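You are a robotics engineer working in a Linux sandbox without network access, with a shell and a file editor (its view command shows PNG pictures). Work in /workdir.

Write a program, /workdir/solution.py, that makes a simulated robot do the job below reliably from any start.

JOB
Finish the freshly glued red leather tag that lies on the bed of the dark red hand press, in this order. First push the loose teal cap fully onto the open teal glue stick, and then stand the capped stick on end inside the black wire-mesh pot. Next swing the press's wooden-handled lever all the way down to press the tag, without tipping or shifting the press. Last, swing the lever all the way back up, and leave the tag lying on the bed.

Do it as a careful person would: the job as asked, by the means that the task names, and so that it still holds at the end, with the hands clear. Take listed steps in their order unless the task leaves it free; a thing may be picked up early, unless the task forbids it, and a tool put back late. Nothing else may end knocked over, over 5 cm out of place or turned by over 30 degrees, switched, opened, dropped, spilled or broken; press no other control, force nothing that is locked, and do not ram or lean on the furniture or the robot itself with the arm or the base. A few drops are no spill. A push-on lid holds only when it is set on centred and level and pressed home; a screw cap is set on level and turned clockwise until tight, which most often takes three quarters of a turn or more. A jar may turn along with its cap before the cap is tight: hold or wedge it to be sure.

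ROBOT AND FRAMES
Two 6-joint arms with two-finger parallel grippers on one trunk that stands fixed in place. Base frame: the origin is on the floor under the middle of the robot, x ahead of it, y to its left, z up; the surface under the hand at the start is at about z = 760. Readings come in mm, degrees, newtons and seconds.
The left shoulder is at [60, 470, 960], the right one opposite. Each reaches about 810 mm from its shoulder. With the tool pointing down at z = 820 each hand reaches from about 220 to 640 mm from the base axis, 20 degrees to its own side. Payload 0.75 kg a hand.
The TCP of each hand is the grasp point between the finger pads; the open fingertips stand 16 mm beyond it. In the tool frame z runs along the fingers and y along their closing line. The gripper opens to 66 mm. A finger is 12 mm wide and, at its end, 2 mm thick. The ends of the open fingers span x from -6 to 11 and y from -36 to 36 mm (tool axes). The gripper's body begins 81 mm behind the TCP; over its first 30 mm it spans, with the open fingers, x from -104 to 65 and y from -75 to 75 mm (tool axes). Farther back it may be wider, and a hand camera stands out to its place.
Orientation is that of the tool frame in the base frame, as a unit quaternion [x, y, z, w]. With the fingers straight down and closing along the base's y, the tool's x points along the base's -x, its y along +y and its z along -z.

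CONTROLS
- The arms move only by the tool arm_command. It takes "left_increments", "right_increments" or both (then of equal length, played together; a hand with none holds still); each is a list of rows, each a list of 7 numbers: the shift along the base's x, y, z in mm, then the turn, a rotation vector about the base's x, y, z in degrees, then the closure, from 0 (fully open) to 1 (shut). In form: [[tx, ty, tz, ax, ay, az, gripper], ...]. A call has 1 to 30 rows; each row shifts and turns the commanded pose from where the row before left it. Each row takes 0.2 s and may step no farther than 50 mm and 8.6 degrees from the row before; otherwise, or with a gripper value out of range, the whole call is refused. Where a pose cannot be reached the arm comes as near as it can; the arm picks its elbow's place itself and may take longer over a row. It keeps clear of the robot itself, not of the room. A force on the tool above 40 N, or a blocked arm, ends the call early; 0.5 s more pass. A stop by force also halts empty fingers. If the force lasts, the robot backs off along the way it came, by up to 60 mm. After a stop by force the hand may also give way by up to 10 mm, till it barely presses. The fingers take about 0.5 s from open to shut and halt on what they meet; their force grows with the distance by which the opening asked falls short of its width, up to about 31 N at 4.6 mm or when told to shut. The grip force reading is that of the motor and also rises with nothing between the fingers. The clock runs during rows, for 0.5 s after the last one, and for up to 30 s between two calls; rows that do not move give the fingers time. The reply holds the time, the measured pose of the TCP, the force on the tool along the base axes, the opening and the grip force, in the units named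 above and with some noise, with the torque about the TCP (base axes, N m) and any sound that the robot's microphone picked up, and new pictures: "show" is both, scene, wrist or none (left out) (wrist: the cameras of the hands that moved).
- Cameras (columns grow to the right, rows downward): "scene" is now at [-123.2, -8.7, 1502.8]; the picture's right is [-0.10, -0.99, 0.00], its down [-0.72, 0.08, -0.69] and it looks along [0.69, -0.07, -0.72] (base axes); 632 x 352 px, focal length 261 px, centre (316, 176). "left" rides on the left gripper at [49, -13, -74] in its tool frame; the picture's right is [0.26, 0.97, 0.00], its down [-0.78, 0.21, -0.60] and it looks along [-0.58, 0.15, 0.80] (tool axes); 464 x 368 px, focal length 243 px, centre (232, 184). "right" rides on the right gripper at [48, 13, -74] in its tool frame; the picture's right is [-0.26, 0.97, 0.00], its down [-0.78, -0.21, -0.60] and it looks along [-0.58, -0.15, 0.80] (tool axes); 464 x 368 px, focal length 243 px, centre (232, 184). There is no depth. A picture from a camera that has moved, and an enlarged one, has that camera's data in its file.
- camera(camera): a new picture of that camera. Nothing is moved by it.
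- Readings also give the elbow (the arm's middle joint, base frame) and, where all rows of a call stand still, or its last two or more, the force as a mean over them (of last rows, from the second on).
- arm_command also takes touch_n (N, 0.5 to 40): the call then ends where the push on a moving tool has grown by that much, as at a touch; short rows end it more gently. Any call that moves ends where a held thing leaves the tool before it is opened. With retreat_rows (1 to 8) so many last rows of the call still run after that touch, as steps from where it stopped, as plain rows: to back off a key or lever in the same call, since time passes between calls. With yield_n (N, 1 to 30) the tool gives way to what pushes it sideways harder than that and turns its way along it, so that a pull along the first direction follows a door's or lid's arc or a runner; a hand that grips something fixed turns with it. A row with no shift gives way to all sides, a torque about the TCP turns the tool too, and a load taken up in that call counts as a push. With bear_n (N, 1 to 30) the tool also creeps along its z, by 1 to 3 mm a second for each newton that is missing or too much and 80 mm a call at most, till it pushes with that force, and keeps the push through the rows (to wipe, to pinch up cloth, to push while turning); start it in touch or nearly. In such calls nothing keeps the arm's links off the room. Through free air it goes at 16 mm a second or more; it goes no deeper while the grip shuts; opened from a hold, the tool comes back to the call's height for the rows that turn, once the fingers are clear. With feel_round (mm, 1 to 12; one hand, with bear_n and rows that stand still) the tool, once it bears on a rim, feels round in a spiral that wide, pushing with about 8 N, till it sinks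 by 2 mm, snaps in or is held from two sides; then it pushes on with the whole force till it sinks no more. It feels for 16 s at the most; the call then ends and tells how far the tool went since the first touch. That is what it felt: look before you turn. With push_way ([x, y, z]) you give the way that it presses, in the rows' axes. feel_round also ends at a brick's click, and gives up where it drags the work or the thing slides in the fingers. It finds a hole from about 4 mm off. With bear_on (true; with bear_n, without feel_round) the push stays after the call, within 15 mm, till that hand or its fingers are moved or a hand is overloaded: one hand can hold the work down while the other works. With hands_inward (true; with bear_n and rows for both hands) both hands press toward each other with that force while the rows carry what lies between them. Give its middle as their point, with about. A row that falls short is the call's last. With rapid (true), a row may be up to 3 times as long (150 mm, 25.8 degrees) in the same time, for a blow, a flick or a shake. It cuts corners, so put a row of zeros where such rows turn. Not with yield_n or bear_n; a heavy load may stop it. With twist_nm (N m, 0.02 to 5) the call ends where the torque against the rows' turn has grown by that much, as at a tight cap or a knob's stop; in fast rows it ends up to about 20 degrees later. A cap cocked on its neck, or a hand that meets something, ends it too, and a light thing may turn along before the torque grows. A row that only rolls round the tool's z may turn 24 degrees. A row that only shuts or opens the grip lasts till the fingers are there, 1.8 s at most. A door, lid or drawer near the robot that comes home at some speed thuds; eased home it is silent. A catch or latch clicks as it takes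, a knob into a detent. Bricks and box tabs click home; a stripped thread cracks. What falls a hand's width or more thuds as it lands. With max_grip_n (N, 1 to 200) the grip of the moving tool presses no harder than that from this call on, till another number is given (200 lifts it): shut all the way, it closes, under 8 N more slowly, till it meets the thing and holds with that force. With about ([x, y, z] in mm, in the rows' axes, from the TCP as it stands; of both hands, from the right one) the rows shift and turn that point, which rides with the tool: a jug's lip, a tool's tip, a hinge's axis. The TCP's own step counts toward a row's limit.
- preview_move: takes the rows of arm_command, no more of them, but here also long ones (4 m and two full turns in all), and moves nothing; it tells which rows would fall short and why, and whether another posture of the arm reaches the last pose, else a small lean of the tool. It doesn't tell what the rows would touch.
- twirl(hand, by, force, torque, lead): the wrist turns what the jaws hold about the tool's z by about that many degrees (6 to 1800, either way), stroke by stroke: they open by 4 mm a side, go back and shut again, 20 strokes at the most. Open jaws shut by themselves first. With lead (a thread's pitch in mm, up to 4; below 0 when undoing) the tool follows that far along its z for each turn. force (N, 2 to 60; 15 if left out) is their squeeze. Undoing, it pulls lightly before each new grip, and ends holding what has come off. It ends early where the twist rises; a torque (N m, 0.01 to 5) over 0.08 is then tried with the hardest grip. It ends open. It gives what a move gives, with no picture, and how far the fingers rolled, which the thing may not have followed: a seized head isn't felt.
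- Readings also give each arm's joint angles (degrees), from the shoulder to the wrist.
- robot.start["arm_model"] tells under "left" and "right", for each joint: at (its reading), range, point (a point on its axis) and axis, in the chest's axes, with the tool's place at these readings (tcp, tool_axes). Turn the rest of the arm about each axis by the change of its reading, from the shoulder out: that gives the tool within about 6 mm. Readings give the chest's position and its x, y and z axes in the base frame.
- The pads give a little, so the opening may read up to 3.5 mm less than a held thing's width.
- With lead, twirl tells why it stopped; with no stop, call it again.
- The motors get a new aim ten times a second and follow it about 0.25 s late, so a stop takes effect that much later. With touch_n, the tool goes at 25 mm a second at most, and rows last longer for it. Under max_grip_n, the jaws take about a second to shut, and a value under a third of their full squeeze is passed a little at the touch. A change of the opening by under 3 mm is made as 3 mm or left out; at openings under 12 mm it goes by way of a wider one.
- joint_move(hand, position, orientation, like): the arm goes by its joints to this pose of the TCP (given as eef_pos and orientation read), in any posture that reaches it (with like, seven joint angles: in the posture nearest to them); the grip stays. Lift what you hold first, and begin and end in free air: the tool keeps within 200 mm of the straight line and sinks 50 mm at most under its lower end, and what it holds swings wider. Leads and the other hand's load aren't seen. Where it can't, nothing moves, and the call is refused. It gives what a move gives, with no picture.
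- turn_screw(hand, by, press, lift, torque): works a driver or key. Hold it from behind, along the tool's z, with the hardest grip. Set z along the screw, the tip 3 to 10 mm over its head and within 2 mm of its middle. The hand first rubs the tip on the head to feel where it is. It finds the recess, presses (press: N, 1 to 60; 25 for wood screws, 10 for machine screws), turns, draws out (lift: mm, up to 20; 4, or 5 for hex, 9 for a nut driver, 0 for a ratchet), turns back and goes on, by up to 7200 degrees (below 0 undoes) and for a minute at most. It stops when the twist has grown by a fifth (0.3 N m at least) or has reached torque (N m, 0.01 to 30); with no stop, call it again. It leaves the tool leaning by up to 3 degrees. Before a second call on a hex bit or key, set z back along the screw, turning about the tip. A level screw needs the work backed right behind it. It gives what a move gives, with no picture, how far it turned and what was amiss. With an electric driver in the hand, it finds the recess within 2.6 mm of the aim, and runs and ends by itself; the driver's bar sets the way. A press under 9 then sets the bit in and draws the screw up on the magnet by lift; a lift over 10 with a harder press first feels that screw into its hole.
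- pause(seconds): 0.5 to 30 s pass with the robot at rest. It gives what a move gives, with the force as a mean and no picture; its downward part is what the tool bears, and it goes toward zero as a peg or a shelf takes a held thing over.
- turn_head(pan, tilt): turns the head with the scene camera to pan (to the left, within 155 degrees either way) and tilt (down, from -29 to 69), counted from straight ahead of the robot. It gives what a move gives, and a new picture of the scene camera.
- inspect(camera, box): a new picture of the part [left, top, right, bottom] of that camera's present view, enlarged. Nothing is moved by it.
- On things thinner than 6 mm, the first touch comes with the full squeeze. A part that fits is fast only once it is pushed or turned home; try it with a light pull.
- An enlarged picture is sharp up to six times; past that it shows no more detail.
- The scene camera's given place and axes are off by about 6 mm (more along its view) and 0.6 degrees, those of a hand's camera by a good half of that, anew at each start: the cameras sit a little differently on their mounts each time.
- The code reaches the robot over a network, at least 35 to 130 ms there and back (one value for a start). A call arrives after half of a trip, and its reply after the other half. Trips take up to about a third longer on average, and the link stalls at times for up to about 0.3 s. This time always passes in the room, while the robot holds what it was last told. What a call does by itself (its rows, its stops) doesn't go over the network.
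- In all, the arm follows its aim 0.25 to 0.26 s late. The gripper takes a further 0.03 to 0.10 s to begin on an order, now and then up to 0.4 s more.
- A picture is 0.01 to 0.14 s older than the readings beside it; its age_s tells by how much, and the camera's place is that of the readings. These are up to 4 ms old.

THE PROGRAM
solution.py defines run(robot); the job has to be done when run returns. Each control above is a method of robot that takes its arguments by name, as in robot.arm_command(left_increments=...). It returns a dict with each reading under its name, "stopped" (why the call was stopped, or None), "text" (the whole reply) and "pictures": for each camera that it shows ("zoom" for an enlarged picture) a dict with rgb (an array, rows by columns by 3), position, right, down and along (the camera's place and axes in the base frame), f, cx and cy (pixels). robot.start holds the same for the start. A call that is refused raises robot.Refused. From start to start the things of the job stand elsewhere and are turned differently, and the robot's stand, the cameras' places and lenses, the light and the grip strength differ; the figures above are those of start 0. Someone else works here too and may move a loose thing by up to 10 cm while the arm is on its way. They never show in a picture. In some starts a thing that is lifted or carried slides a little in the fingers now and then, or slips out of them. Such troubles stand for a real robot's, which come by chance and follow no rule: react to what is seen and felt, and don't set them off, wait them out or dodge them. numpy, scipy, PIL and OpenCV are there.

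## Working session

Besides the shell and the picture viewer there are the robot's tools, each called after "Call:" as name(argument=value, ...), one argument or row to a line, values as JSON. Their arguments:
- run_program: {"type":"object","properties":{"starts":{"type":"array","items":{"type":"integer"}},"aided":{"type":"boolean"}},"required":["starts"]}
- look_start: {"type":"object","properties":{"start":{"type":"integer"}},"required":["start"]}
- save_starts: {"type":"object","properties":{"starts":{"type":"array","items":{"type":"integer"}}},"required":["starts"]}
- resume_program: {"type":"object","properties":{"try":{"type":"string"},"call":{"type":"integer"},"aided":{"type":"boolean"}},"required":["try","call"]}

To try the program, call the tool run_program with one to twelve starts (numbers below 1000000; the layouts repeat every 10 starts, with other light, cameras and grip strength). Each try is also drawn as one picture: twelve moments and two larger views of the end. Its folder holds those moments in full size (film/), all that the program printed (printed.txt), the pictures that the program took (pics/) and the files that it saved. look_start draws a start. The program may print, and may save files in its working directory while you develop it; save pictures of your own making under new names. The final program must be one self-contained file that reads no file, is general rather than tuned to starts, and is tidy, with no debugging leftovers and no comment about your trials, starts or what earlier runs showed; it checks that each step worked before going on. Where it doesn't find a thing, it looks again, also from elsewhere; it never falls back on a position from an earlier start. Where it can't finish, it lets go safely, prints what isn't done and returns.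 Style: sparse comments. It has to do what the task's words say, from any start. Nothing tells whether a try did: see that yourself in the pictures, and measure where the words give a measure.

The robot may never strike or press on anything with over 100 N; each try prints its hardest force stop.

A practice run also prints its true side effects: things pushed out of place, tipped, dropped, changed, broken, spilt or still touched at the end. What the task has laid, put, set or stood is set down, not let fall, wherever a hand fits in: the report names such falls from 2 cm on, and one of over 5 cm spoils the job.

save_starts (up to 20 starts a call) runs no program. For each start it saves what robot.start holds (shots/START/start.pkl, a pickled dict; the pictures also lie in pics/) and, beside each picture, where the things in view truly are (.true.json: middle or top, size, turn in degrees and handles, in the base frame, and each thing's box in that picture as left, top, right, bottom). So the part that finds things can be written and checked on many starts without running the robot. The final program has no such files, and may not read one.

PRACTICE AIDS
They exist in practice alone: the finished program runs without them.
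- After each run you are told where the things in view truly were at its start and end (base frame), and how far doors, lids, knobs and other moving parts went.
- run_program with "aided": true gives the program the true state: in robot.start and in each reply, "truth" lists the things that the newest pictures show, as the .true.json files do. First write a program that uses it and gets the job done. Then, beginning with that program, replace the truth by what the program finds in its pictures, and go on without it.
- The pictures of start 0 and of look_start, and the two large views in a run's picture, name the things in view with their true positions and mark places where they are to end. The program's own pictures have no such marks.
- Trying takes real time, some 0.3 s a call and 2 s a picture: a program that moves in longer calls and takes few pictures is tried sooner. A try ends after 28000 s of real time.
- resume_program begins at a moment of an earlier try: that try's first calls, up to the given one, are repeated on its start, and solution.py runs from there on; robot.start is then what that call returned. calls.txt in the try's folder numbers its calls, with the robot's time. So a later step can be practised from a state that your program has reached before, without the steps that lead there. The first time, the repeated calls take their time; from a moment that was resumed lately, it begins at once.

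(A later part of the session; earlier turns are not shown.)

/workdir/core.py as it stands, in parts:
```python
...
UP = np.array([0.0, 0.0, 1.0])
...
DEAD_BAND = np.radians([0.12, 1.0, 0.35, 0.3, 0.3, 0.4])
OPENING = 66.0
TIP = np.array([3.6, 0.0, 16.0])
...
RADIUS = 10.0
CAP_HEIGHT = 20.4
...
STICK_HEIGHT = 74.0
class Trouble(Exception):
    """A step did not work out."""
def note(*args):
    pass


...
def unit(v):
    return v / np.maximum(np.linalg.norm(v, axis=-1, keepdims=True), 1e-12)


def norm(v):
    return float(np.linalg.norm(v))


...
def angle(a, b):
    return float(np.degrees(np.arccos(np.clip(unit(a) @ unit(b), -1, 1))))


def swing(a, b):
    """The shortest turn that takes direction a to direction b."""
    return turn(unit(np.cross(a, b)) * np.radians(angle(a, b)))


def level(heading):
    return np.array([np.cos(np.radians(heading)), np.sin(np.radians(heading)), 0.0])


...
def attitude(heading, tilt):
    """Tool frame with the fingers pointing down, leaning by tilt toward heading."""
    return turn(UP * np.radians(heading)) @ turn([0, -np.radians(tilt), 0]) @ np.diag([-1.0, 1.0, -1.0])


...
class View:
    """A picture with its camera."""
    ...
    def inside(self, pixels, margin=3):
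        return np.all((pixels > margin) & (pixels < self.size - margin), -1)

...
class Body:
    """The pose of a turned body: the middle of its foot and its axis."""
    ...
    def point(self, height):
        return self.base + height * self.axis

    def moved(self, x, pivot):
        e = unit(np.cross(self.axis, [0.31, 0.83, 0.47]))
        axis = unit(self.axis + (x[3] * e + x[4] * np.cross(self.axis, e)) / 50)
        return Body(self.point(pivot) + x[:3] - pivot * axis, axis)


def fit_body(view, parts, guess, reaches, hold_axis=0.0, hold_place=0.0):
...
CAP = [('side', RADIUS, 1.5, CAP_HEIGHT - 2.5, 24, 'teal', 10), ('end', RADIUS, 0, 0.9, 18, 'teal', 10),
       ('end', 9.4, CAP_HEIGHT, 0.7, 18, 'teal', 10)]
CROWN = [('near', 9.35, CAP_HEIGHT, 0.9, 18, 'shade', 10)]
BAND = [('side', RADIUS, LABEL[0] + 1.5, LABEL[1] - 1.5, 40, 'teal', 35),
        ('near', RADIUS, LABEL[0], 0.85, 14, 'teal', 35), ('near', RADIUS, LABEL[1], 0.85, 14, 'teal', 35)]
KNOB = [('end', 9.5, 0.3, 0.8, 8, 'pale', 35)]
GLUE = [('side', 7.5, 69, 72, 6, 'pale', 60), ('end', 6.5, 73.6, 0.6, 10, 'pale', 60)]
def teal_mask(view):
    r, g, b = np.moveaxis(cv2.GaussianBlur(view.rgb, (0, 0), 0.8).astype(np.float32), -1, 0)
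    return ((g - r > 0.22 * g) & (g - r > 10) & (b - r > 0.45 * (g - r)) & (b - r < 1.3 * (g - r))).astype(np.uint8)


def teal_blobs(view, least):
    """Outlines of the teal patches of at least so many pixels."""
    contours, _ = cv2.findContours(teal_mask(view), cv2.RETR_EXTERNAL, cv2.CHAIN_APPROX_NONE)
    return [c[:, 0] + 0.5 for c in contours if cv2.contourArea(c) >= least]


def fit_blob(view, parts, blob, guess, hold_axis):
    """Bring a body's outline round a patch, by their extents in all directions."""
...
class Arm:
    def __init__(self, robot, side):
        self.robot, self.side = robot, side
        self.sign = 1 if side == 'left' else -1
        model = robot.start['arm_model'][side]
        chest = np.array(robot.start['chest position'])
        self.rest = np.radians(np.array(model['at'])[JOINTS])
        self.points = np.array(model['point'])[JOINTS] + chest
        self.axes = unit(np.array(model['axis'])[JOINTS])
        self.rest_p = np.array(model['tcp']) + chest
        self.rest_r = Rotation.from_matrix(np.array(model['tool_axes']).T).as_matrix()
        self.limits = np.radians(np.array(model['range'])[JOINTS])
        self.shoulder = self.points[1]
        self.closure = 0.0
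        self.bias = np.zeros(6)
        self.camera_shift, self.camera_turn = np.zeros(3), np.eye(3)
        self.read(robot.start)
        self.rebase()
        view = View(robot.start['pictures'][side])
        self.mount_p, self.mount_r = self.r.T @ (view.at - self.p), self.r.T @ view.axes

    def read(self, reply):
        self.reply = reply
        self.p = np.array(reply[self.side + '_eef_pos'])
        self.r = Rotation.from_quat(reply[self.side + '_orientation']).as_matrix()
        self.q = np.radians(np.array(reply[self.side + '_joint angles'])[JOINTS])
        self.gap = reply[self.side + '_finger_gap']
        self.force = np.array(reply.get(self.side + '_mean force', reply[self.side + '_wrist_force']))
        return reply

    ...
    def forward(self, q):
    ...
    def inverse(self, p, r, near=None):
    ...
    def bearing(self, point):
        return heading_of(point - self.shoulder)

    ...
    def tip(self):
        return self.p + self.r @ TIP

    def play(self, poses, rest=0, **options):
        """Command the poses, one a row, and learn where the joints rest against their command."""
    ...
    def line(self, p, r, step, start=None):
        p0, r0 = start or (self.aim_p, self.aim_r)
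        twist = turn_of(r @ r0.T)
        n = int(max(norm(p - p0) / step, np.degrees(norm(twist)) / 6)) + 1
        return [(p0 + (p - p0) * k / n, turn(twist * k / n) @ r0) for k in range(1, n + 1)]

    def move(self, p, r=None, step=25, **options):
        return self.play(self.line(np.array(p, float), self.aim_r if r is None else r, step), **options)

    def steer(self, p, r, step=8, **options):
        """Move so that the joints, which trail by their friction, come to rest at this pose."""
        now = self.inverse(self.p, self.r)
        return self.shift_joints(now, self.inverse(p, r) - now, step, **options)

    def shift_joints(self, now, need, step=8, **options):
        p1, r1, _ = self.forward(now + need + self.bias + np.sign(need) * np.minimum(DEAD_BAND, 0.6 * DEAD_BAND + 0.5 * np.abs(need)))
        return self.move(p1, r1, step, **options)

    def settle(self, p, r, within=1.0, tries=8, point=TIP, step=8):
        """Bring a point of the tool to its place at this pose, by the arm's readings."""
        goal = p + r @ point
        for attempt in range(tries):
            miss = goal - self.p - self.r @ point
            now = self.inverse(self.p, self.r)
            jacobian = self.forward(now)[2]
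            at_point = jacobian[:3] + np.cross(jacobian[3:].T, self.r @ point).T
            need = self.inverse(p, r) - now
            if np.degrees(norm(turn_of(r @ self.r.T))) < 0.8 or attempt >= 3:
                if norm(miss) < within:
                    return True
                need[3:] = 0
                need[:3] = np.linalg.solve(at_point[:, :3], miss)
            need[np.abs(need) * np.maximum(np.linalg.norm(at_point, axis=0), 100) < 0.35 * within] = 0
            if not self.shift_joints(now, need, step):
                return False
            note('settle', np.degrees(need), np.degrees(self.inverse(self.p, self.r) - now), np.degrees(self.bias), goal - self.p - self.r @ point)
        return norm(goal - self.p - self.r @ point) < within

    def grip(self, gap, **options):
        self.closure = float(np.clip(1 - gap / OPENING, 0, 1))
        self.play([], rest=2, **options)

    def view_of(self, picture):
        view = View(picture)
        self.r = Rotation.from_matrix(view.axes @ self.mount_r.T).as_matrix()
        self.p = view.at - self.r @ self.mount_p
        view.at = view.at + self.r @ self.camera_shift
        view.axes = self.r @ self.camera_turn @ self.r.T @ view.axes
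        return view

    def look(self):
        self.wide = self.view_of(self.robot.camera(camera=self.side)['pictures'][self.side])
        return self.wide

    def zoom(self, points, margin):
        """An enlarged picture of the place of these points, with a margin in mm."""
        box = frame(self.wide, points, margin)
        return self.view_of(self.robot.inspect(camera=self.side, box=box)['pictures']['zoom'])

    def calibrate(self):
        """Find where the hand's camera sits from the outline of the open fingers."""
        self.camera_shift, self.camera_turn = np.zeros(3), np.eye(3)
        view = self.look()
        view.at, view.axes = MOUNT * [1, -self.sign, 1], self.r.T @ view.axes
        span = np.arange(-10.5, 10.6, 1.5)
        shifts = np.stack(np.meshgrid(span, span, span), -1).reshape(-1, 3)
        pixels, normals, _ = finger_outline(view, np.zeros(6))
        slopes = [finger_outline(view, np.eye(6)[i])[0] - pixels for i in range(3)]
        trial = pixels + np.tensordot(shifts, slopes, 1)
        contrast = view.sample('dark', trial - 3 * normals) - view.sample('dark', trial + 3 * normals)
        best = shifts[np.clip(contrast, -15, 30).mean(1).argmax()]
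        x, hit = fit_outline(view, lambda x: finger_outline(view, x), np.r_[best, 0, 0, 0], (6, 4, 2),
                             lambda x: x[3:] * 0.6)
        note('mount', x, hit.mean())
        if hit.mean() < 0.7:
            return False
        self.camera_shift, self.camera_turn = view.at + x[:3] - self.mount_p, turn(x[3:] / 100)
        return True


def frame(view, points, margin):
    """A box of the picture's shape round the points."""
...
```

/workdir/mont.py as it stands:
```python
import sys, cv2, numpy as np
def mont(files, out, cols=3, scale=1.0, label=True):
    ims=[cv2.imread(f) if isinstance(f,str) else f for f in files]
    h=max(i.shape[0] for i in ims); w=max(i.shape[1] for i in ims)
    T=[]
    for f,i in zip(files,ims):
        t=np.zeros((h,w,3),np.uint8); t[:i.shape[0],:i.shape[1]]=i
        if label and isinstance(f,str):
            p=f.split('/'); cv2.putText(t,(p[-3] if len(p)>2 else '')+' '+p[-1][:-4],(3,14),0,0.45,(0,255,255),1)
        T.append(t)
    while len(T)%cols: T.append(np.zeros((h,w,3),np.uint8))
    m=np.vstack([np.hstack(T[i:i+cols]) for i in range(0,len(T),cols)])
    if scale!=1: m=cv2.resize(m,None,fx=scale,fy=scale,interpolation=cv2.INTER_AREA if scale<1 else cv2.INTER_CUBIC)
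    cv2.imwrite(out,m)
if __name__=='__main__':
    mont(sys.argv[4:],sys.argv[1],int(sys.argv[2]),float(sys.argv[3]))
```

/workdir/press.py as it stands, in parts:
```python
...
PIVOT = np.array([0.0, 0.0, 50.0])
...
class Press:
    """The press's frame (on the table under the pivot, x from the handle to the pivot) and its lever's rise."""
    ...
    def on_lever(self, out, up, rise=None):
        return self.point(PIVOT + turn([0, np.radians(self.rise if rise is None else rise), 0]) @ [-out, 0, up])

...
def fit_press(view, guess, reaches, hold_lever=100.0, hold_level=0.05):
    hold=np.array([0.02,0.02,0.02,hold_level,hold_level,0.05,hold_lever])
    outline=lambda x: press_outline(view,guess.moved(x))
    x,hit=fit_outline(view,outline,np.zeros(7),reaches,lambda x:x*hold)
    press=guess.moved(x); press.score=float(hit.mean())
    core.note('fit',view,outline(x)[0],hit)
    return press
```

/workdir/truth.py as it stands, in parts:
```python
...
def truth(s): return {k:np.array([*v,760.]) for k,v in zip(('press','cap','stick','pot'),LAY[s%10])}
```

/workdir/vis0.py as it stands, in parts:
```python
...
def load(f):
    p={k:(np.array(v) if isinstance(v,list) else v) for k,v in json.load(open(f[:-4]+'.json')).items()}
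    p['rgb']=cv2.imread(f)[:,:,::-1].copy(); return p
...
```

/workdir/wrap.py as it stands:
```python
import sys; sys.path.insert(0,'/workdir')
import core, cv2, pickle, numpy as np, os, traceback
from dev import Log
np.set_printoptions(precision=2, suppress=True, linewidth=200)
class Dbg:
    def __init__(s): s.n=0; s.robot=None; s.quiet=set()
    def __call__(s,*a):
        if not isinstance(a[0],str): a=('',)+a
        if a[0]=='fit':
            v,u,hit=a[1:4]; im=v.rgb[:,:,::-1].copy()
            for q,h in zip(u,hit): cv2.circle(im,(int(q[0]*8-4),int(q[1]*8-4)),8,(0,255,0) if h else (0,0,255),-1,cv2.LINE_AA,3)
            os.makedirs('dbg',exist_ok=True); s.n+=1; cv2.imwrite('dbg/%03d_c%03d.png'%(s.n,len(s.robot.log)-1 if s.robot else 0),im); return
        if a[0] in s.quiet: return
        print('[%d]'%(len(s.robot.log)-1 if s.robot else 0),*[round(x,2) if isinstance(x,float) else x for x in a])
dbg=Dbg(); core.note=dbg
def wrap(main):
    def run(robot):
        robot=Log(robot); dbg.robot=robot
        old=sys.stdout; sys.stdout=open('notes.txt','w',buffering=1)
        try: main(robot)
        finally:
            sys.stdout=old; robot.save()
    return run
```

View /workdir/v/a.png

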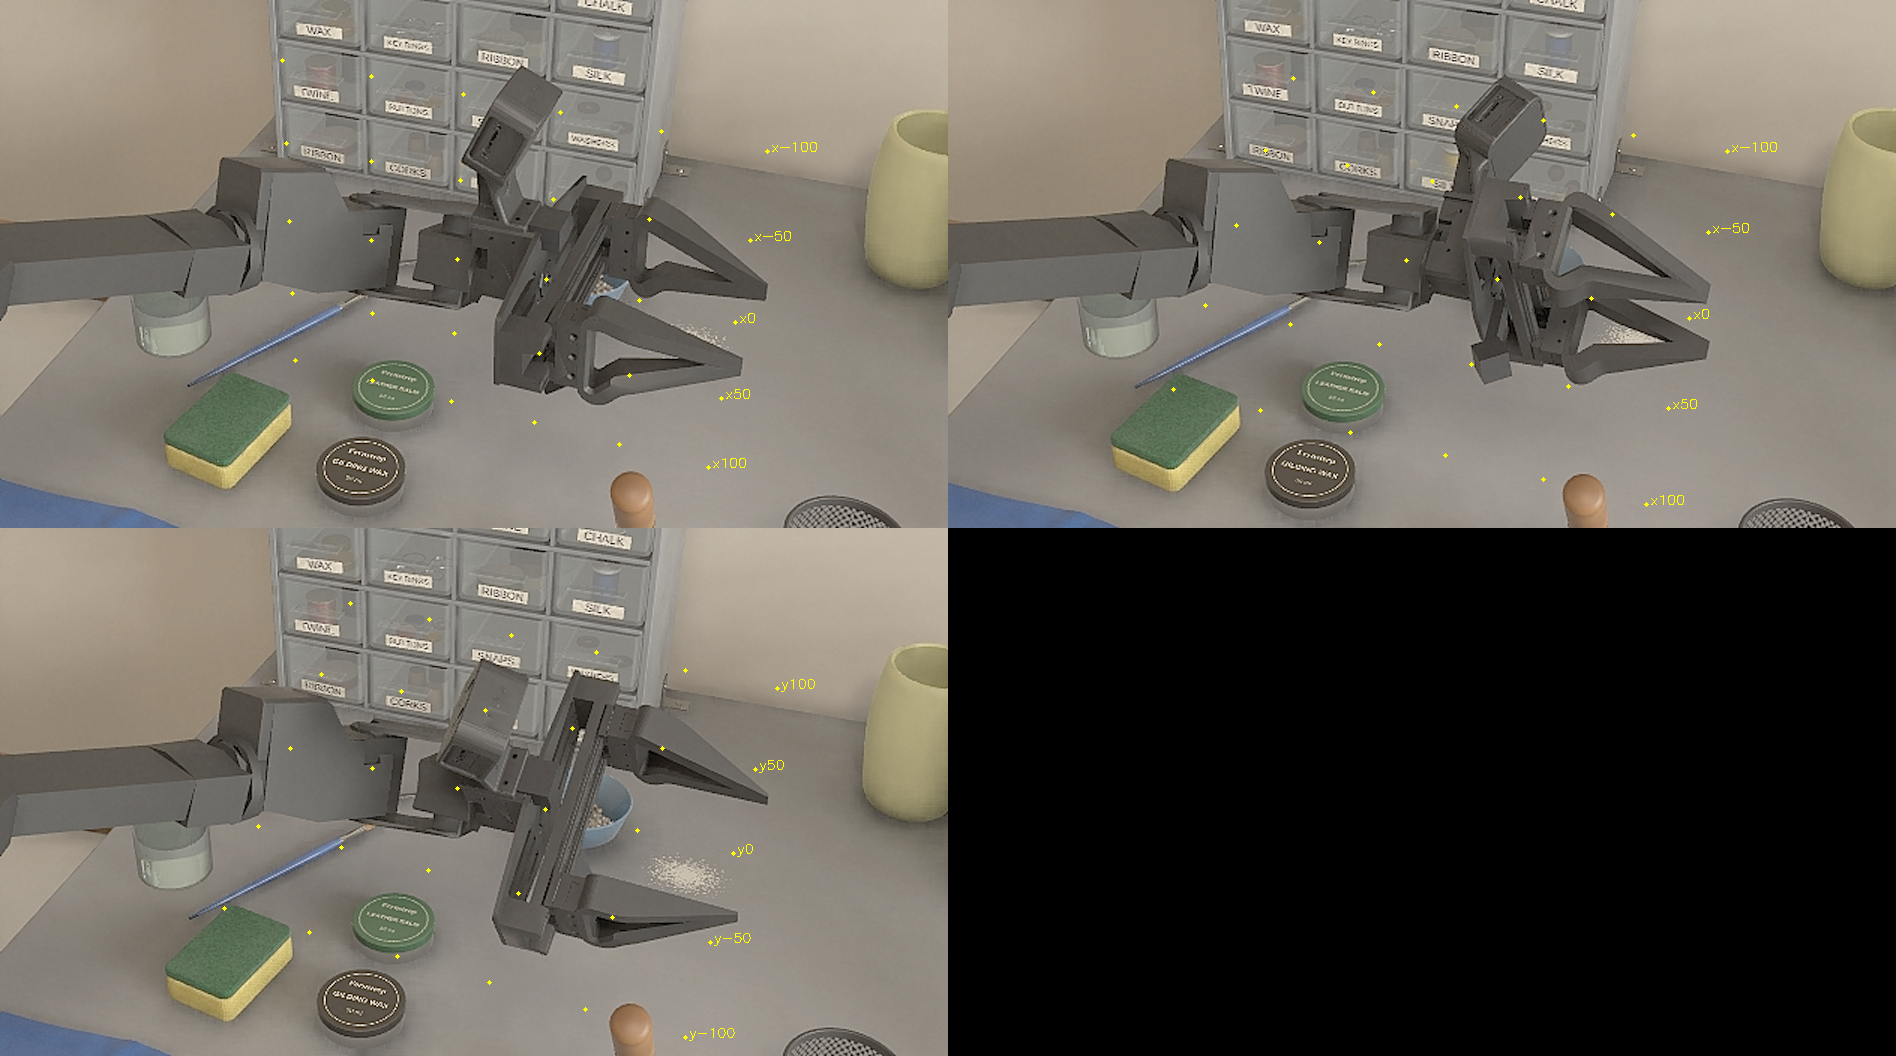

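```bash
cd /workdir && grep -v found runs/010_start0/notes.txt | cut -c1-175 | sed -n '1,24p'; python3 - <<'EOF'
import pickle
log=pickle.load(open('/workdir/runs/010_start0/log.pkl','rb'))
for i,(n,kw,r) in enumerate(log):
    if n=='arm_command' and i>=50: print(i,r['right_eef_pos'],[round(sum(x[k] for x in kw['right_increments']),1) for k in range(3)],r['right_wrist_force'],r.get('heard'))
print(log[0][2]['arm_model']['right']['range'], list(log[0][2].keys()))
EOF
```

```text
[2] mount [ 2.    4.32 -4.84 -0.27 -0.1   0.35] 0.94
True
[16] before [ 2.78 -0.53 22.48] [-0.2  -0.01 -0.98]
18.7 31.3
[20] held [ 2.56  0.13 22.33] [-11.52  -0.4  -56.13] 0.79
[24] held [ 2.61  0.12 22.23] [-11.5   -0.39 -56.13] 0.74
[32] rel h 80.92 off [-3.51 -1.14  0.15] off0 [-3.59 -1.23  0.15] ang 0.3 0.84 0.81 stick [469.07 -75.06 758.14] [1.43 2.92] F [17.  16.9 -0.2] [([470.0, -64.0, 797.0], 0), ([
[40] rel h 77.31 off [-0.95 -0.35  0.04] off0 [-1.07 -0.43  0.05] ang 0.43 0.84 0.78 stick [469.39 -74.92 758.05] [1.44 2.94] F [ 8.2  7.4 -1.8] [([470.0, -64.0, 797.0], 0), (
[43] rel h 77.91 off [-0.47 -0.05  0.01] off0 [-0.57 -0.12  0.02] ang 0.27 0.84 0.79 stick [469.14 -74.56 758.55] [1.44 2.94] F [-16.6 -16.5  -1.9] [([470.0, -64.0, 797.0], 0)
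[48] rel h 75.16 off [-0.92  0.69 -0.01] off0 [-1.02  0.61 -0.01] ang 0.49 0.84 0.79 stick [469.8  -74.65 758.49] [1.36 2.94] F [-8.9 -9.4  2.3] [([470.0, -64.0, 797.0], 0), (
[52] rel h 74.67 off [-0.03  1.17 -0.06] off0 [-0.13  1.06 -0.05] ang 0.22 0.84 0.82 stick [469.31 -74.67 758.4 ] [1.47 2.97] F [-9.6 -9.1  0.9] [([470.0, -64.0, 797.0], 0), (
[56] rel h 68.9 off [-1.32 -0.75  0.07] off0 [-1.51 -0.9   0.08] ang 0.92 0.84 0.82 stick [469.44 -74.57 758.15] [1.37 2.97] F [2.  3.1 4.4] [([470.0, -64.0, 797.0], 0), ([469
[60] rel h 66.58 off [-1.35 -0.82  0.09] off0 [-1.47 -0.97  0.1 ] ang 0.49 0.87 0.78 stick [469.52 -74.21 758.79] [1.68 3.63] F [-13.1 -12.4   0.9] [([470.0, -64.0, 797.0], 1)
[64] rel h 66.35 off [-1.21 -0.71  0.12] off0 [-1.4  -0.86  0.14] ang 1.6 0.87 0.79 stick [469.93 -74.05 758.85] [2.97 4.58] F [-16.7 -17.3   3.5] [([471.0, -63.0, 797.0], 2),
[68] rel h 59.47 off [-0.28 -0.13  0.02] off0 [-0.52 -0.3   0.04] ang 0.1 0.87 0.82 stick [470.34 -73.6  758.35] [2.17 3.9 ] F [9.2 8.6 8. ] [([471.0, -63.0, 797.0], 1), ([471
[72] rel h 59.42 off [-0.29 -0.13  0.02] off0 [-0.38 -0.2   0.02] ang 1.11 0.87 0.77 stick [470.81 -73.16 758.49] [1.65 3.67] F [-6.9 -8.7  7.5] [([471.0, -63.0, 797.0], 1), (
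[75] rel h 59.49 off [-0.35 -0.14  0.02] off0 [-0.41 -0.21  0.02] ang 1.08 0.87 0.76 stick [472.07 -71.81 758.37] [1.48 3.44] F [-0.6 -0.4  8.3] [([472.0, -62.0, 797.0], 0), (
[78] rel h 59.56 off [-0.41 -0.23  0.03] off0 [-0.24 -0.03  0.01] ang 1.0 0.88 0.82 stick [472.16 -70.93 758.23] [1.93 4.  ] F [10.   7.7 11.8] [([473.0, -61.0, 797.0], 1), ([
[81] rel h 59.7 off [-0.51 -0.23  0.04] off0 [-0.22  0.05  0.01] ang 1.03 0.88 0.79 stick [472.71 -70.79 758.18] [2.29 4.31] F [ 7.7  6.7 13.4] [([473.0, -60.0, 797.0], 2), ([
[84] rel h 59.63 off [-0.46 -0.23  0.04] off0 [-0.05  0.22 -0.02] ang 1.03 0.88 0.81 stick [473.14 -70.33 758.26] [2.75 4.75] F [11.2 10.1 15.6] [([474.0, -60.0, 797.0], 2), (
[87] rel h 59.63 off [-0.56 -0.17  0.04] off0 [ 0.03  0.24 -0.02] ang 1.14 0.88 0.78 stick [473.47 -69.76 758.42] [2.82 4.78] F [ 4.4  2.3 14.6] [([474.0, -59.0, 797.0], 2), (
clock: 48.4
left_eef_pos: [257.2, 330.2, 1103.3]
left_orientation: [0.171, 0.985, -0.006, -0.002]
50 [471.2, -69.7, 854.7] [-0.9, -1.6, -2.4] [-9.6, -9.1, 0.9] None
53 [471.9, -70.0, 854.6] [0.3, -0.4, -2.7] [3.1, 4.5, 5.2] None
54 [469.9, -71.9, 849.5] [-3.9, -2.2, -6.3] [2.0, 3.1, 4.4] None
57 [470.5, -71.3, 847.3] [3.8, 2.7, 1.6] [-17.9, -17.1, 0.7] None
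58 [470.5, -71.0, 847.3] [-0.5, 1.2, 1.9] [-13.1, -12.4, 0.9] None
61 [471.0, -70.4, 847.0] [0.9, 0.1, -4.5] [-16.3, -14.3, 3.2] None
62 [472.0, -69.7, 847.0] [-1.3, 2.0, -1.3] [-16.7, -17.3, 3.5] None
65 [473.5, -68.4, 842.9] [2.0, -1.0, -6.1] [-16.1, -15.2, 0.7] None
66 [472.4, -69.8, 839.8] [-3.3, -1.6, -1.9] [9.2, 8.6, 8.0] snap
69 [472.4, -69.7, 839.7] [1.8, 2.7, 0.9] [-5.9, -5.5, 7.6] None
70 [472.4, -69.5, 839.8] [-0.7, 0.9, 0.0] [-6.9, -8.7, 7.5] None
73 [473.1, -68.6, 839.8] [-0.1, -0.2, -3.0] [-0.6, -0.4, 8.3] None
76 [474.1, -67.3, 839.4] [-0.1, -0.2, -3.0] [10.0, 7.7, 11.8] None
79 [474.7, -66.5, 839.6] [-0.1, -0.2, -3.0] [7.7, 6.7, 13.4] None
82 [475.5, -65.8, 839.3] [-0.1, -0.2, -3.0] [11.2, 10.1, 15.6] None
85 [475.9, -65.3, 839.3] [-0.1, -0.2, -3.0] [4.4, 2.3, 14.6] None
[[-175.0, 175.0], [-104.0, 70.0], [0.0, 0.0], [2.0, 178.0], [-175.0, 175.0], [-105.0, 126.0], [-175.0, 175.0]] ['stopped', 'text', 'clock', 'left_eef_pos', 'left_orientation', 'left_wrist_force', 'left_moment', 'left_finger_gap', 'left_grasp_force', 'left_joint angles', 'left_elbow', 'right_eef_pos', 'right_orientation', 'right_wrist_force', 'right_moment', 'right_finger_gap', 'right_grasp_force', 'right_joint angles', 'right_elbow', 'chest position', 'chest axes', 'head pan, tilt', 'truth', 'pictures', 'arm_model']
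```

```bash
cd /workdir && python3 - <<'EOF'
s=open('core.py').read()
old=s[s.index("    def shift_joints"):s.index("    def settle")]
new='''    def shift_joints(self, now, need, step=8, **options):
        lead = self.bias + np.sign(need) * np.minimum(DEAD_BAND, 0.6 * DEAD_BAND + 0.5 * np.abs(need))
        n = int(norm(self.forward(now + need)[0] - self.p) / step) + 1
        poses = [(self.aim_p, self.aim_r)]
        for k in range(0 if n > 1 else 1, n + 1):
            poses += self.line(*self.forward(now + lead + need * k / n)[:2], 25, poses[-1])
        return self.play(poses[1:], **options)

'''
s=s.replace(old,new)
open('core.py','w').write(s)
EOF
cat > plan.py <<'EOF'
from core import *
from press import *
import core
POT_RADIUS, POT_HEIGHT, POT_FLOOR = 40.0, 98.0, 4.0
CAPPED = 59.4
REACH = 592.0


def cylinder_distance(points, body, radius, height):
    along = (points - body.base) @ body.axis
    out = np.linalg.norm(points - body.base - along[:, None] * body.axis, axis=1) - radius
    over = np.abs(along - height / 2) - height / 2
    return np.hypot(np.maximum(out, 0), np.maximum(over, 0)) + np.minimum(np.maximum(out, over), 0)


def press_cylinders(press):
    pivot = press.point(PIVOT)
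    return [(Body(pivot, press.on_lever(198, 30) - pivot), 17, 202),
            (Body(press.point([0, -26, 45]), press.axes[:, 1]), 22, 52),
            *((Body(press.point([-90, y, 12]), press.axes[:, 0]), 21, 114) for y in (-27, 27)),
            *((Body(press.point([-190, y, 0]), press.axes[:, 0]), 17, 100) for y in (-31, 0, 31))]


def elbow_of(arm, wrist):
    way = unit(wrist - arm.shoulder)
    half = min(norm(wrist - arm.shoulder) / 2, 302)
    return arm.shoulder + half * way + np.sqrt(303 ** 2 - half ** 2) * unit(UP - way[2] * way)


def clearance(arm, p, r, gap, obstacles, load=()):
    """The least distance from hand, forearm and load to the obstacles, which are cylinders."""
    spheres = [(x, k * (gap / 2 + y), z, size) for k in (1, -1)
               for x, y, z, size in ((3.6, 2, 11, 6), (1, 6, -8, 12), (0, 10, -33, 19), (0, 12, -60, 25))]
    spheres += [(0, y, -92, 24) for y in (-55, -27, 0, 27, 55)]
    spheres += [(-80, 0, -110, 32), (-40, 0, -110, 22), (55, -13 * arm.sign, -85, 15), (0, 0, -135, 35),
                (0, 0, -175, 38), *load]
    spheres = np.array(spheres, float)
    wrist = p - 200 * r[:, 2]
    forearm = np.linspace(wrist, elbow_of(arm, wrist), 8)
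    points = np.vstack([p + spheres[:, :3] @ r.T, forearm])
    sizes = np.r_[spheres[:, 3], 42, 48, [30] * 6]
    return min((cylinder_distance(points, *obstacle) - sizes).min() for obstacle in obstacles)


def pose_cost(arm, p, r, gap, obstacles):
    """Penalties for a stretched arm, a straight wrist and a near obstacle."""
    wrist = p - 200 * r[:, 2]
    forearm = unit(wrist - elbow_of(arm, wrist))
    pitch = np.degrees(np.arcsin(forearm[2]) - np.arctan2(r[2, 2], r[:, 2] @ level(arm.bearing(wrist))))
    stretch = arm.stretch(p, r)
    return (0.3 * max(stretch - 565, 0) + 5 * max(stretch - REACH, 0) + 3 * max(16 - angle(forearm, r[:, 2]), 0)
            + max(-pitch, 0) + 3 * max(25 - clearance(arm, p, r, gap, obstacles), 0))


def best_heading(arm, tilt, tips, gap, obstacles):
    options = []
    for aside in (0, 10, -10, 20, -20, 30, -30, 45, -45, 60, -60):
        heading = arm.bearing(tips[0]) + aside
        r = attitude(heading, tilt)
        options.append((0.2 * abs(aside) + max(pose_cost(arm, tip - r @ TIP, r, gap, obstacles) for tip in tips), heading))
    return min(options)


def choose_hold(arms, places, obstacles):
    """The arm, and the tilt of its hand, that best serve all the places, and a heading for each."""
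    options = []
    for arm in arms:
        for tilt in (4, 12, 18, 24, 30, 35, 40, 46):
            found = [best_heading(arm, tilt, tips, gap, obstacles) for tips, gap in places]
            options.append((abs(tilt - 12) + sum(cost for cost, _ in found), arm, tilt, [heading for _, heading in found]))
    return min(options, key=lambda option: option[0])


def route(arm, p, r, obstacles, load=()):
    """Poses from the commanded one to this one, over or round the obstacles."""
    start = (arm.aim_p, arm.aim_r)
    gap = max(arm.gap, OPENING * (1 - arm.closure))

    def within_reach(p, r):
        return p - max(arm.stretch(p, r) - REACH, 0) * level(arm.bearing(p)) * 1.1, r

    def room(pose):
        return clearance(arm, *pose, gap, obstacles, load)

    enough = min(30, room(start) - 1, room((p, r)) - 1)
    options = []
    for back in (0, 80, 160):
        for rise in (None, 0, 30, 60, 100, 150, 200):
            vias = [] if rise is None else [
                within_reach(np.r_[a[0] - back * (a[0] > 220 + back), a[1], max(p[2], start[0][2]) + rise], b) for a, b in (start, (p, r))]
            poses = [start]
            for via in vias + [(p, r)]:
                poses += arm.line(*via, 22, poses[-1])
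            options.append((min(map(room, poses)), poses[1:]))
            if options[-1][0] >= enough:
                core.note('route', back, rise, float(options[-1][0]))
                return poses[1:]
    least, poses = max(options, key=lambda option: option[0])
    core.note('route tight', float(least))
    if least < min(enough, 8):
        raise Trouble('no clear way for the arm')
    return poses
EOF
cat > /tmp/t.py <<'EOF'
import sys; sys.path.insert(0,'/workdir')
from wrap import *; from plan import *; from truth import truth
import time
class RB: start=pickle.load(open('/workdir/shots/0/start.pkl','rb'))
L,R=Arm(RB,'left'),Arm(RB,'right')
for s in range(10):
    T=truth(s); press=Press(T['press']+[83,0,0],np.eye(3),48)
    pot=(Body(T['pot'],UP),40,98); t0=time.time()
    a=choose_hold([L,R],[([T['cap']+[0,0,6],T['cap']+[0,0,70]],50),([T['stick']+[0,0,66],T['stick']+[0,0,110]],20)],press_cylinders(press)+[pot])
    res=[]
    for arm in (L,R):
        spot=T['pot']+15*level(arm.bearing(T['pot']))
        res.append(choose_hold([arm],[([T['stick']+[0,0,69],T['stick']+[0,0,130]],50),([spot+[0,0,73],spot+[0,0,180]],26)],press_cylinders(press)))
    f=lambda a,ps:(round(a[0]),a[1].side,a[2],[round(h-a[1].bearing(p)) for h,p in zip(a[3],ps)])
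    print(s,f(a,[T['cap'],T['stick']]),[f(b,[T['stick'],T['pot']]) for b in res],round(time.time()-t0,1))
EOF
python3 /tmp/t.py
```

```text
0 (0, 'right', 12, [0, 0]) [(150, 'left', 46, [10, 20]), (31, 'right', 35, [0, 0])] 0.4
1 (2, 'right', 12, [0, 0]) [(83, 'left', 46, [-20, 10]), (14, 'right', 24, [0, 0])] 0.4
2 (0, 'right', 12, [0, 0]) [(136, 'left', 46, [0, -30]), (31, 'right', 35, [0, 0])] 0.4
3 (0, 'right', 12, [0, 0]) [(342, 'left', 46, [0, 10]), (24, 'right', 35, [0, 0])] 0.4
4 (0, 'right', 12, [0, 0]) [(100, 'left', 46, [-10, 10]), (7, 'right', 18, [0, 0])] 0.4
5 (0, 'right', 12, [0, 0]) [(27, 'left', 35, [0, 0]), (31, 'right', 35, [0, 0])] 0.4
6 (2, 'right', 12, [0, 0]) [(26, 'left', 30, [0, 10]), (23, 'right', 35, [0, 0])] 0.4
7 (0, 'right', 12, [0, 0]) [(29, 'left', 35, [0, 0]), (791, 'right', 46, [-30, 0])] 0.4
8 (0, 'right', 12, [0, 0]) [(23, 'left', 35, [0, 0]), (6, 'right', 12, [0, 0])] 0.4
9 (0, 'right', 12, [0, 0]) [(192, 'left', 46, [20, -20]), (36, 'right', 40, [-20, 0])] 0.4
```

```bash
cd /workdir && python3 - <<'EOF'
s=open('core.py').read()
s=s.replace("""        self.mount_p, self.mount_r = self.r.T @ (view.at - self.p), self.r.T @ view.axes
""","""        self.mount_p, self.mount_r = self.r.T @ (view.at - self.p), self.r.T @ view.axes
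        self.lens = view
""")
old=s[s.index("    def look(self):"):s.index("    def calibrate")]
new='''    def look(self):
        return self.view_of(self.robot.camera(camera=self.side)['pictures'][self.side])

    def zoom(self, points, margin):
        """An enlarged picture of the place of these points, with a margin in mm."""
        self.lens.at = self.p + self.r @ (self.mount_p + self.camera_shift)
        self.lens.axes = self.r @ self.camera_turn @ self.mount_r
        box = frame(self.lens, points, margin)
        return self.view_of(self.robot.inspect(camera=self.side, box=box)['pictures']['zoom'])

    def in_hand(self, body):
        return Body(self.r.T @ (body.base - self.p), self.r.T @ body.axis, body.score)

    def in_room(self, body):
        return Body(self.r @ body.base + self.p, self.r @ body.axis, body.score)

    def relax(self, bias):
        """Stop pushing, given how the joints rested against their command in free air."""
        self.bias = bias
        self.shift_joints(self.inverse(self.p, self.r), np.zeros(6))

'''
s=s.replace(old,new)
s=s.replace('''def teal_blobs(view, least):
    """Outlines of the teal patches of at least so many pixels."""
    contours, _ = cv2.findContours(teal_mask(view), cv2.RETR_EXTERNAL, cv2.CHAIN_APPROX_NONE)
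''','''def teal_blobs(view, least, bridge=0):
    """Outlines of the teal patches of at least so many pixels, joined over gaps of bridge pixels."""
    size = 2 * int(bridge / 2 + 0.5) + 1
    mask = cv2.morphologyEx(teal_mask(view), cv2.MORPH_CLOSE, cv2.getStructuringElement(cv2.MORPH_ELLIPSE, (size, size)))
    contours, _ = cv2.findContours(mask, cv2.RETR_EXTERNAL, cv2.CHAIN_APPROX_NONE)
''')
open('core.py','w').write(s)
EOF
cat > job.py <<'EOF'
from plan import *
import core
def note(*a): core.note(*a)
GROOVE = np.array([8.7, 0.0, 16.0])
PUSH = (158.0, 37.5)


def raised(parts, by, middle):
    return [(kind, r, h + by, extent + by * (kind == 'side'), n, name, middle) for kind, r, h, extent, n, name, _ in parts]


class Shape:
    def __init__(self, name, height, teal, more, bridge=0.0):
        self.name, self.height, self.teal, self.parts, self.bridge = name, height, teal, teal + more, bridge


CAP_SHAPE = Shape('cap', CAP_HEIGHT, CAP, CROWN)
OPEN_SHAPE = Shape('open stick', STICK_HEIGHT, BAND, KNOB + GLUE)
CAPPED_SHAPE = Shape('capped stick', CAPPED + CAP_HEIGHT, BAND[:2] + raised(CAP[::2], CAPPED, 35),
                     BAND[2:] + KNOB + raised(CROWN, CAPPED, 35), 4.0)
POT = [('side', 39, 10, 88, 20, 'dark', 50), ('far', 40, 97, 0.95, 30, 'dark', 97), ('near', 40, 95, 0.95, 24, 'dark', 95),
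       ('near', 39.5, 1, 0.9, 16, 'dark', 50)]


class Job:
    def __init__(self, robot):
        self.robot = robot
        self.arms = [Arm(robot, 'left'), Arm(robot, 'right')]
        self.cap = self.stick = self.pot = self.press = None

    def obstacles(self, *without):
        things = [(self.cap, RADIUS, CAP_HEIGHT), (self.stick, RADIUS, CAPPED_SHAPE.height), (self.pot, POT_RADIUS, POT_HEIGHT)]
        return press_cylinders(self.press) + [t for t in things if t[0] is not None and t[0] not in without]

    def go(self, arm, p, r, load=(), without=()):
        if not arm.play(route(arm, p, r, self.obstacles(*without), load), rest=1):
            raise Trouble('the arm was stopped on its way')

    def park(self, arm):
        p, r = np.array([260.0, 330.0 * arm.sign, 1100.0]), attitude(-20 * arm.sign, 0)
        arm.closure = 0.0
        if norm(arm.aim_p - p) > 1:
            if self.press is None:
                arm.move(p, r)
            else:
                self.go(arm, p, r)

    def track(self, arm, shape, guess, reaches=(14, 6, 3, 2)):
        view = arm.zoom([guess.base, guess.point(shape.height)], 18)
        body = fit_body(view, shape.parts, guess, reaches, 0.02)
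        note('track', shape.name, body.base, np.degrees(body.axis[:2]), body.score)
        return body

    def sight(self, arm, shape, guess):
        """Find the thing with the hand's camera, also if it has been moved."""
        view = arm.look()
        middle = guess.point(shape.teal[0][6])
        scale = view.scale(middle)
        found = []
        for blob in teal_blobs(view, (9 * scale) ** 2, shape.bridge * scale):
            if view.inside(blob, 2).all():
                body = fit_blob(view, shape.teal, blob, guess, 0.3)
                shift = body.base - guess.base
                if norm(shift) < 135 and abs(shift[2]) < 35 and body.misfit < 2:
                    found.append((body.misfit + abs(shift[2]) / 20, body))
        for _, body in sorted(found, key=lambda f: f[0])[:2]:
            body = self.track(arm, shape, body)
            if body.score > 0.45 and angle(body.axis, guess.axis) < 12:
                return body
        raise Trouble(f'the {shape.name} is not where it was seen')

    def follow(self, arm, shape, guess):
        body = self.track(arm, shape, guess)
        if body.score > 0.45 and norm(body.base - guess.base) < 12:
            return body
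        return self.sight(arm, shape, guess)

    def pick(self, arm, shape, body, height, heading, tilt):
        """Take a standing thing at this height over its foot; gives its pose in the hand."""
        aside = heading - arm.bearing(body.base)
        arm.closure = 0.25
        r = attitude(heading, tilt)
        self.go(arm, body.point(height) - r @ (TIP + [0, 0, 110 if height < 20 else 70]), r, without=[body])
        body = self.sight(arm, shape, body)
        for back in (50, 20, 0, 0, 0):
            r = swing(UP, body.axis) @ attitude(arm.bearing(body.base) + aside, tilt)
            aim = body.point(height)
            arm.settle(aim - r @ (TIP + [0, 0, back]), r, 1.0 + back / 15, 4)
            body = self.follow(arm, shape, body)
            miss = arm.r.T @ (body.point(height) - arm.tip())
            note('pick', back, miss)
            if back == 0 and np.all(np.abs(miss) < [2, 2.5, 2.5]):
                break
        else:
            raise Trouble(f'the fingers did not get round the {shape.name}')
        held = arm.in_hand(body)
        arm.grip(0)
        note('gap', arm.gap)
        if not 16.5 < arm.gap < 22:
            raise Trouble(f'the {shape.name} is not between the fingers')
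        arm.steer(arm.p + 35 * body.axis, arm.r)
        return self.feel(arm, shape, held)

    def feel(self, arm, shape, held):
        """Look anew how the thing lies in the fingers."""
        if arm.gap < 12:
            raise Trouble(f'the {shape.name} slipped out')
        return arm.in_hand(self.track(arm, shape, arm.in_room(held), (25, 10, 4, 2)))

    def let_go(self, arm, gap, back):
        arm.grip(gap)
        arm.play([], rest=2)
        arm.settle(arm.p - back * arm.r[:, 2], arm.r, 4, 3)

    def cap_stick(self):
        places = [([self.cap.point(6), self.cap.point(70)], 50), ([self.stick.point(66), self.stick.point(110)], 20)]
        _, arm, tilt, headings = choose_hold(self.arms, places, self.obstacles(self.cap, self.stick))
        note('hold', arm.side, tilt, headings)
        held = self.pick(arm, CAP_SHAPE, self.cap, 6.5, headings[0], tilt)
        self.cap = None
        stick, aside = self.stick, headings[1] - arm.bearing(self.stick.base)

        def pose(height):
            r = attitude(arm.bearing(stick.base) + aside, tilt)
            r = swing(r @ held.axis, stick.axis) @ r
            return stick.point(height) - r @ held.base, r

        p, r = pose(112)
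        self.go(arm, p - 30 * level(headings[1]), r, [(*held.point(10), 15)])
        stick = self.sight(arm, OPEN_SHAPE, stick)
        arm.settle(*pose(95), 3, 3, held.base)
        held = self.feel(arm, CAP_SHAPE, held)
        stick = self.follow(arm, OPEN_SHAPE, stick)

        def relation():
            view = arm.zoom([stick.base, stick.point(100)], 12)
            seen = fit_body(view, BAND + KNOB, stick, (10, 4, 2), 0.02)
            cap = fit_body(view, CAP_SHAPE.parts, arm.in_room(held), (10, 4, 2), 0.02)
            height = (cap.base - seen.base) @ seen.axis
            note('rel', height, (cap.base - seen.point(height))[:2], angle(cap.axis, seen.axis), seen.score, cap.score, np.degrees(seen.axis[:2]), arm.force[2])
            if arm.gap < 12 or min(seen.score, cap.score) < 0.4:
                raise Trouble('lost sight of the cap or the stick')
            return seen, arm.in_hand(cap), height, norm(cap.base - seen.point(height))

        for attempt in range(8):
            arm.settle(*pose(78 if attempt else 82), 0.7, 5, held.base)
            stick, held, height, off = relation()
            if attempt and off < 1.0 and height < 81:
                break
        else:
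            raise Trouble('the cap did not come in line with the stick')
        bias, r, heard = arm.bias, arm.r, len(arm.sounds)
        for attempt in range(12):
            goal = height - 3.5 if off < 0.9 or height < 68 or attempt % 3 == 2 else max(height - 1, 69)
            arm.settle(stick.point(goal) - r @ held.base, r, 0.7, 1, held.base)
            stick, held, height, off = relation()
            if 'snap' in arm.sounds[heard:] or height < CAPPED + 0.4:
                break
        note('sounds', arm.sounds[heard:])
        arm.settle(arm.p - 2 * stick.axis, r, 0.7, 1, held.base)
        stick, held, height, off = relation()
        arm.relax(bias)
        self.let_go(arm, 50, 70)
        self.stick = self.follow(arm, CAPPED_SHAPE, stick)

    def stand_in_pot(self):
        options = []
        for arm in self.arms:
            spot = self.pot.base + 15 * level(arm.bearing(self.pot.base))
            places = [([self.stick.point(70), self.stick.point(130)], 50), ([spot + 74 * UP, spot + 185 * UP], 26)]
            options.append(choose_hold([arm], places, self.obstacles(self.stick, self.pot)))
        _, arm, tilt, headings = min(options, key=lambda option: option[0])
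        note('hold', arm.side, tilt, headings)
        self.park(self.arms[arm is self.arms[0]])
        held = self.pick(arm, CAPPED_SHAPE, self.stick, 70, headings[0], tilt)
        self.stick = None
        pot, aside = self.pot, headings[1] - arm.bearing(self.pot.base)
        beyond = 0.55 * tilt

        def pose(height):
            heading = arm.bearing(pot.base) + aside
            r = attitude(heading, tilt)
            r = swing(r @ held.axis, pot.axis) @ r
            return pot.point(height) + beyond * level(heading) - r @ held.base, r

        p, r = pose(POT_HEIGHT + 25)
        load = [(*held.point(h), 12) for h in (8, 28, 48)]
        self.go(arm, p - 130 * level(headings[1]) + 60 * arm.sign * r[:, 1], r, load)
        for height in (POT_HEIGHT + 15, 70, 40, 15, POT_FLOOR - 2):
            pot = fit_body(arm.look(), POT, pot, (25, 12, 6, 3), 0.5)
            note('pot', pot.base, np.degrees(pot.axis[:2]), pot.score)
            held = self.feel(arm, CAPPED_SHAPE, held)
            arm.settle(*pose(height), 2, 4, held.point(70))
        arm.look()
        self.let_go(arm, 27, 30)
        arm.look()
        arm.settle(arm.p + 50 * UP - 30 * arm.r[:, 2], arm.r, 5, 2)
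        arm.look()
        self.pot = pot
        self.park(arm)

    def work_lever(self):
        arm, press = self.arms[0], self.press

        def pose(rise, off=0, back=0):
            r = press.axes @ attitude(0, 12)
            return press.on_lever(PUSH[0], PUSH[1] + off, rise) - r @ (GROOVE + [0, 0, back]), r

        def rise_now():
            d = press.axes.T @ (arm.p + arm.r @ GROOVE - press.point(PIVOT))
            return np.degrees(np.arctan2(d[2], -d[0]) - np.arctan2(PUSH[1], PUSH[0]))

        def sweep(start, end):
            poses = [pose(a) for a in np.linspace(start, end, int(abs(end - start) / 2) + 2)[1:]]
            return arm.play([(p + lead, r) for p, _ in poses], rest=2)

        self.go(arm, *pose(LEVER_UP, -50, 110))
        press = fit_press(arm.look(), press, (30, 20, 10, 5, 3, 2)); note('press', press.origin, press.score)
        arm.settle(*pose(LEVER_UP, -10, 60), 2, 3, GROOVE)
        press = fit_press(arm.look(), press, (20, 10, 5, 3, 2)); note('press', press.origin, press.score)
        arm.closure = 1 - 12 / OPENING
        arm.settle(*pose(LEVER_UP, 12, 50), 3, 2, GROOVE)
        arm.settle(*pose(LEVER_UP, 8), 1.5, 4, GROOVE)
        press = fit_press(arm.look(), press, (10, 5, 3, 2)); note('press', press.origin, press.score)
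        r = arm.aim_r
        lead = arm.aim_p - pose(LEVER_UP, 8)[0]
        lead = press.axes[:, 1] * (press.axes[:, 1] @ lead)
        rise = 51
        for goal in (30, 10, 2, -2, -5, -8):
            sweep(rise, goal); rise = goal
            note('lever', goal, rise_now(), arm.gap, arm.force)
        arm.look()
        for goal in (-3, 2, 7, 30, 56):
            sweep(rise, goal); rise = goal
            note('lever', goal, rise_now(), arm.gap, arm.force)
        arm.move(arm.aim_p - 80 * arm.r[:, 2])
        self.park(arm)
EOF
python3 - <<'EOF'
s=open('/workdir/core.py').read()
s=s.replace("        self.closure = 0.0\n        self.bias","        self.closure = 0.0\n        self.sounds = []\n        self.bias")
s=s.replace("""        self.reply = reply
""","""        self.reply = reply
        if reply.get('heard'):
            self.sounds += reply['heard'].replace(',', ' ').split()
""")
open('/workdir/core.py','w').write(s)
EOF
cat > solution.py <<'EOF'
import sys; sys.path.insert(0,'/workdir')
from wrap import *
from job import *
dbg.quiet={'settle'}
class Aided(Job):
    def survey(self):
        for arm in self.arms: self.park(arm)
        rep=self.robot.turn_head(pan=0,tilt=50); s=View(rep['pictures']['scene'])
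        self.robot.inspect(camera='scene',box=frame(s,np.array([[260,300,760],[260,-300,760],[700,300,900],[700,-300,900.]]),0))
        T={t['name']:np.array([*t['centre'][:2],760.]) for t in rep['truth']}
        self.cap=Body(T['glue cap'],UP) if norm(T['glue cap']-T['glue stick'])>10 else None
        self.stick=Body(T['glue stick'],UP); self.pot=Body(T['tool pot'],UP)
        self.press=Press(T['embossing press']+[83,0,0],np.eye(3),48)
def main(robot):
    j=Aided(robot)
    for a in j.arms: a.calibrate()
    j.survey(); j.cap_stick(); j.survey(); j.stand_in_pot(); j.survey(); j.work_lever(); j.survey()
run=wrap(main)
EOF
```

```text
(no output)
```

Call:
run_program(
  starts=[0],
  aided=true,
)

```text
start 0: the program crashed; ended at 7 s after 6 calls; force stops 0; side effects: none; picture: runs/018_start0/film.png
truly, at the start (base frame, mm): glue stick middle [470.0, -64.0, 797.0], turned 147.0 degrees; tool pot middle [571.0, -29.0, 809.0], turned 40.0 degrees; press lever middle [491.0, 100.0, 902.0], turned to -48.0 degrees (shut -48.0, open 1.0); glue cap middle [430.0, -150.0, 770.0], turned -90.0 degrees; red leather blank middle [498.0, 100.0, 791.0], turned -90.0 degrees; embossing press middle [467.0, 100.0, 792.0], turned -90.0 degrees; torn envelope middle [547.0, -190.0, 782.0], turned -90.0 degrees
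truly, at the end (base frame, mm): glue stick middle [470.0, -64.0, 797.0], turned 147.0 degrees; tool pot middle [571.0, -29.0, 809.0], turned 40.0 degrees; press lever middle [491.0, 100.0, 902.0], turned to -48.0 degrees (shut -48.0, open 1.0); microfibre cloth middle [387.0, 483.0, 763.0], its own corners [[265.0, 609.0, 763.0], [260.0, 370.0, 764.0], [502.0, 363.0, 763.0], [506.0, 601.0, 763.0]], 100% lying open; glue cap middle [430.0, -150.0, 770.0], turned -90.0 degrees; purple gem jar middle [542.0, -247.0, 782.0], turned -90.0 degrees; eyelet pot lid middle [549.0, -411.0, 788.0], turned -90.0 degrees; gold star snap box middle [557.0, -355.0, 773.0], turned -91.0 degrees; ribbon slide middle [557.0, -302.0, 763.0], turned -90.0 degrees
truly, parts that move: press lever turns from -48 (shut) to 1 (open) degrees: -48 at the start, -48 to -48 on the way, -48 at the end
Traceback (most recent call last):
  File "/workdir/wrap.py", line 20, in run
    try: main(robot)
         ~~~~^^^^^^^
  File "solution.py", line 17, in main
    j.survey(); j.cap_stick(); j.survey(); j.stand_in_pot(); j.survey(); j.work_lever(); j.survey()
    ~~~~~~~~^^
  File "solution.py", line 13, in survey
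    self.press=Press(T['embossing press']+[83,0,0],np.eye(3),48)
                     ~^^^^^^^^^^^^^^^^^^^
KeyError: 'embossing press'
```

```bash
cd /workdir && cat runs/018_start0/notes.txt | cut -c1-150
```

```text
[1] mount [ 1.34  1.14 -0.12 -0.44 -0.98 -0.57] 0.98
[2] mount [ 1.99  4.35 -4.8  -0.24 -0.12  0.36] 0.95
```

```bash
cd /workdir && python3 - <<'EOF'
s=open('solution.py').read()
s=s.replace("T={t['name']:np.array([*t['centre'][:2],760.]) for t in rep['truth']}","T={t['name']:np.array([*t['centre'][:2],760.]) for l in self.robot.log for t in l[2].get('truth',[]) if 'centre' in t}")
open('solution.py','w').write(s)
EOF
python3 mont.py v/a.png 2 1 runs/018_start0/pics/00[56]*.png
```

```text
(no output)
```

Call:
run_program(
  starts=[0],
  aided=true,
)

```text
start 0: the program ran to its end; ended at 153 s after 151 calls; force stops 0; side effects: none; picture: runs/019_start0/film.png
truly, at the start (base frame, mm): glue stick middle [470.0, -64.0, 797.0], turned 147.0 degrees; tool pot middle [571.0, -29.0, 809.0], turned 40.0 degrees; press lever middle [491.0, 100.0, 902.0], turned to -48.0 degrees (shut -48.0, open 1.0); glue cap middle [430.0, -150.0, 770.0], turned -90.0 degrees; red leather blank middle [498.0, 100.0, 791.0], turned -90.0 degrees; embossing press middle [467.0, 100.0, 792.0], turned -90.0 degrees; torn envelope middle [547.0, -190.0, 782.0], turned -90.0 degrees
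truly, at the end (base frame, mm): glue stick middle [470.0, -64.0, 797.0], turned 147.0 degrees; tool pot middle [571.0, -29.0, 809.0], turned 40.0 degrees; press lever middle [491.0, 100.0, 902.0], turned to -48.0 degrees (shut -48.0, open 1.0); microfibre cloth middle [387.0, 483.0, 763.0], its own corners [[265.0, 609.0, 763.0], [260.0, 370.0, 764.0], [502.0, 363.0, 763.0], [506.0, 601.0, 763.0]], 100% lying open; eyelet pot lid middle [549.0, -411.0, 788.0], turned -90.0 degrees; purple gem jar middle [542.0, -247.0, 782.0], turned -90.0 degrees; gold star snap box middle [557.0, -355.0, 773.0], turned -91.0 degrees; ribbon slide middle [557.0, -302.0, 763.0], turned -90.0 degrees
truly, parts that move: press lever turns from -48 (shut) to 1 (open) degrees: -48 at the start, -48 to 0.3 on the way, -48 at the end; teal setter grip slides from 0 (shut) to 40 (open) mm: -0 at the start, -0 to -0 on the way, -0 at the end; organiser lid turns from 0 (shut) to 144 (open) degrees: 144.1 at the start, 144.1 to 144.1 on the way, 144.1 at the end; red setter grip slides from 0 (shut) to 40 (open) mm: -0 at the start, -0 to -0 on the way, -0 at the end
```

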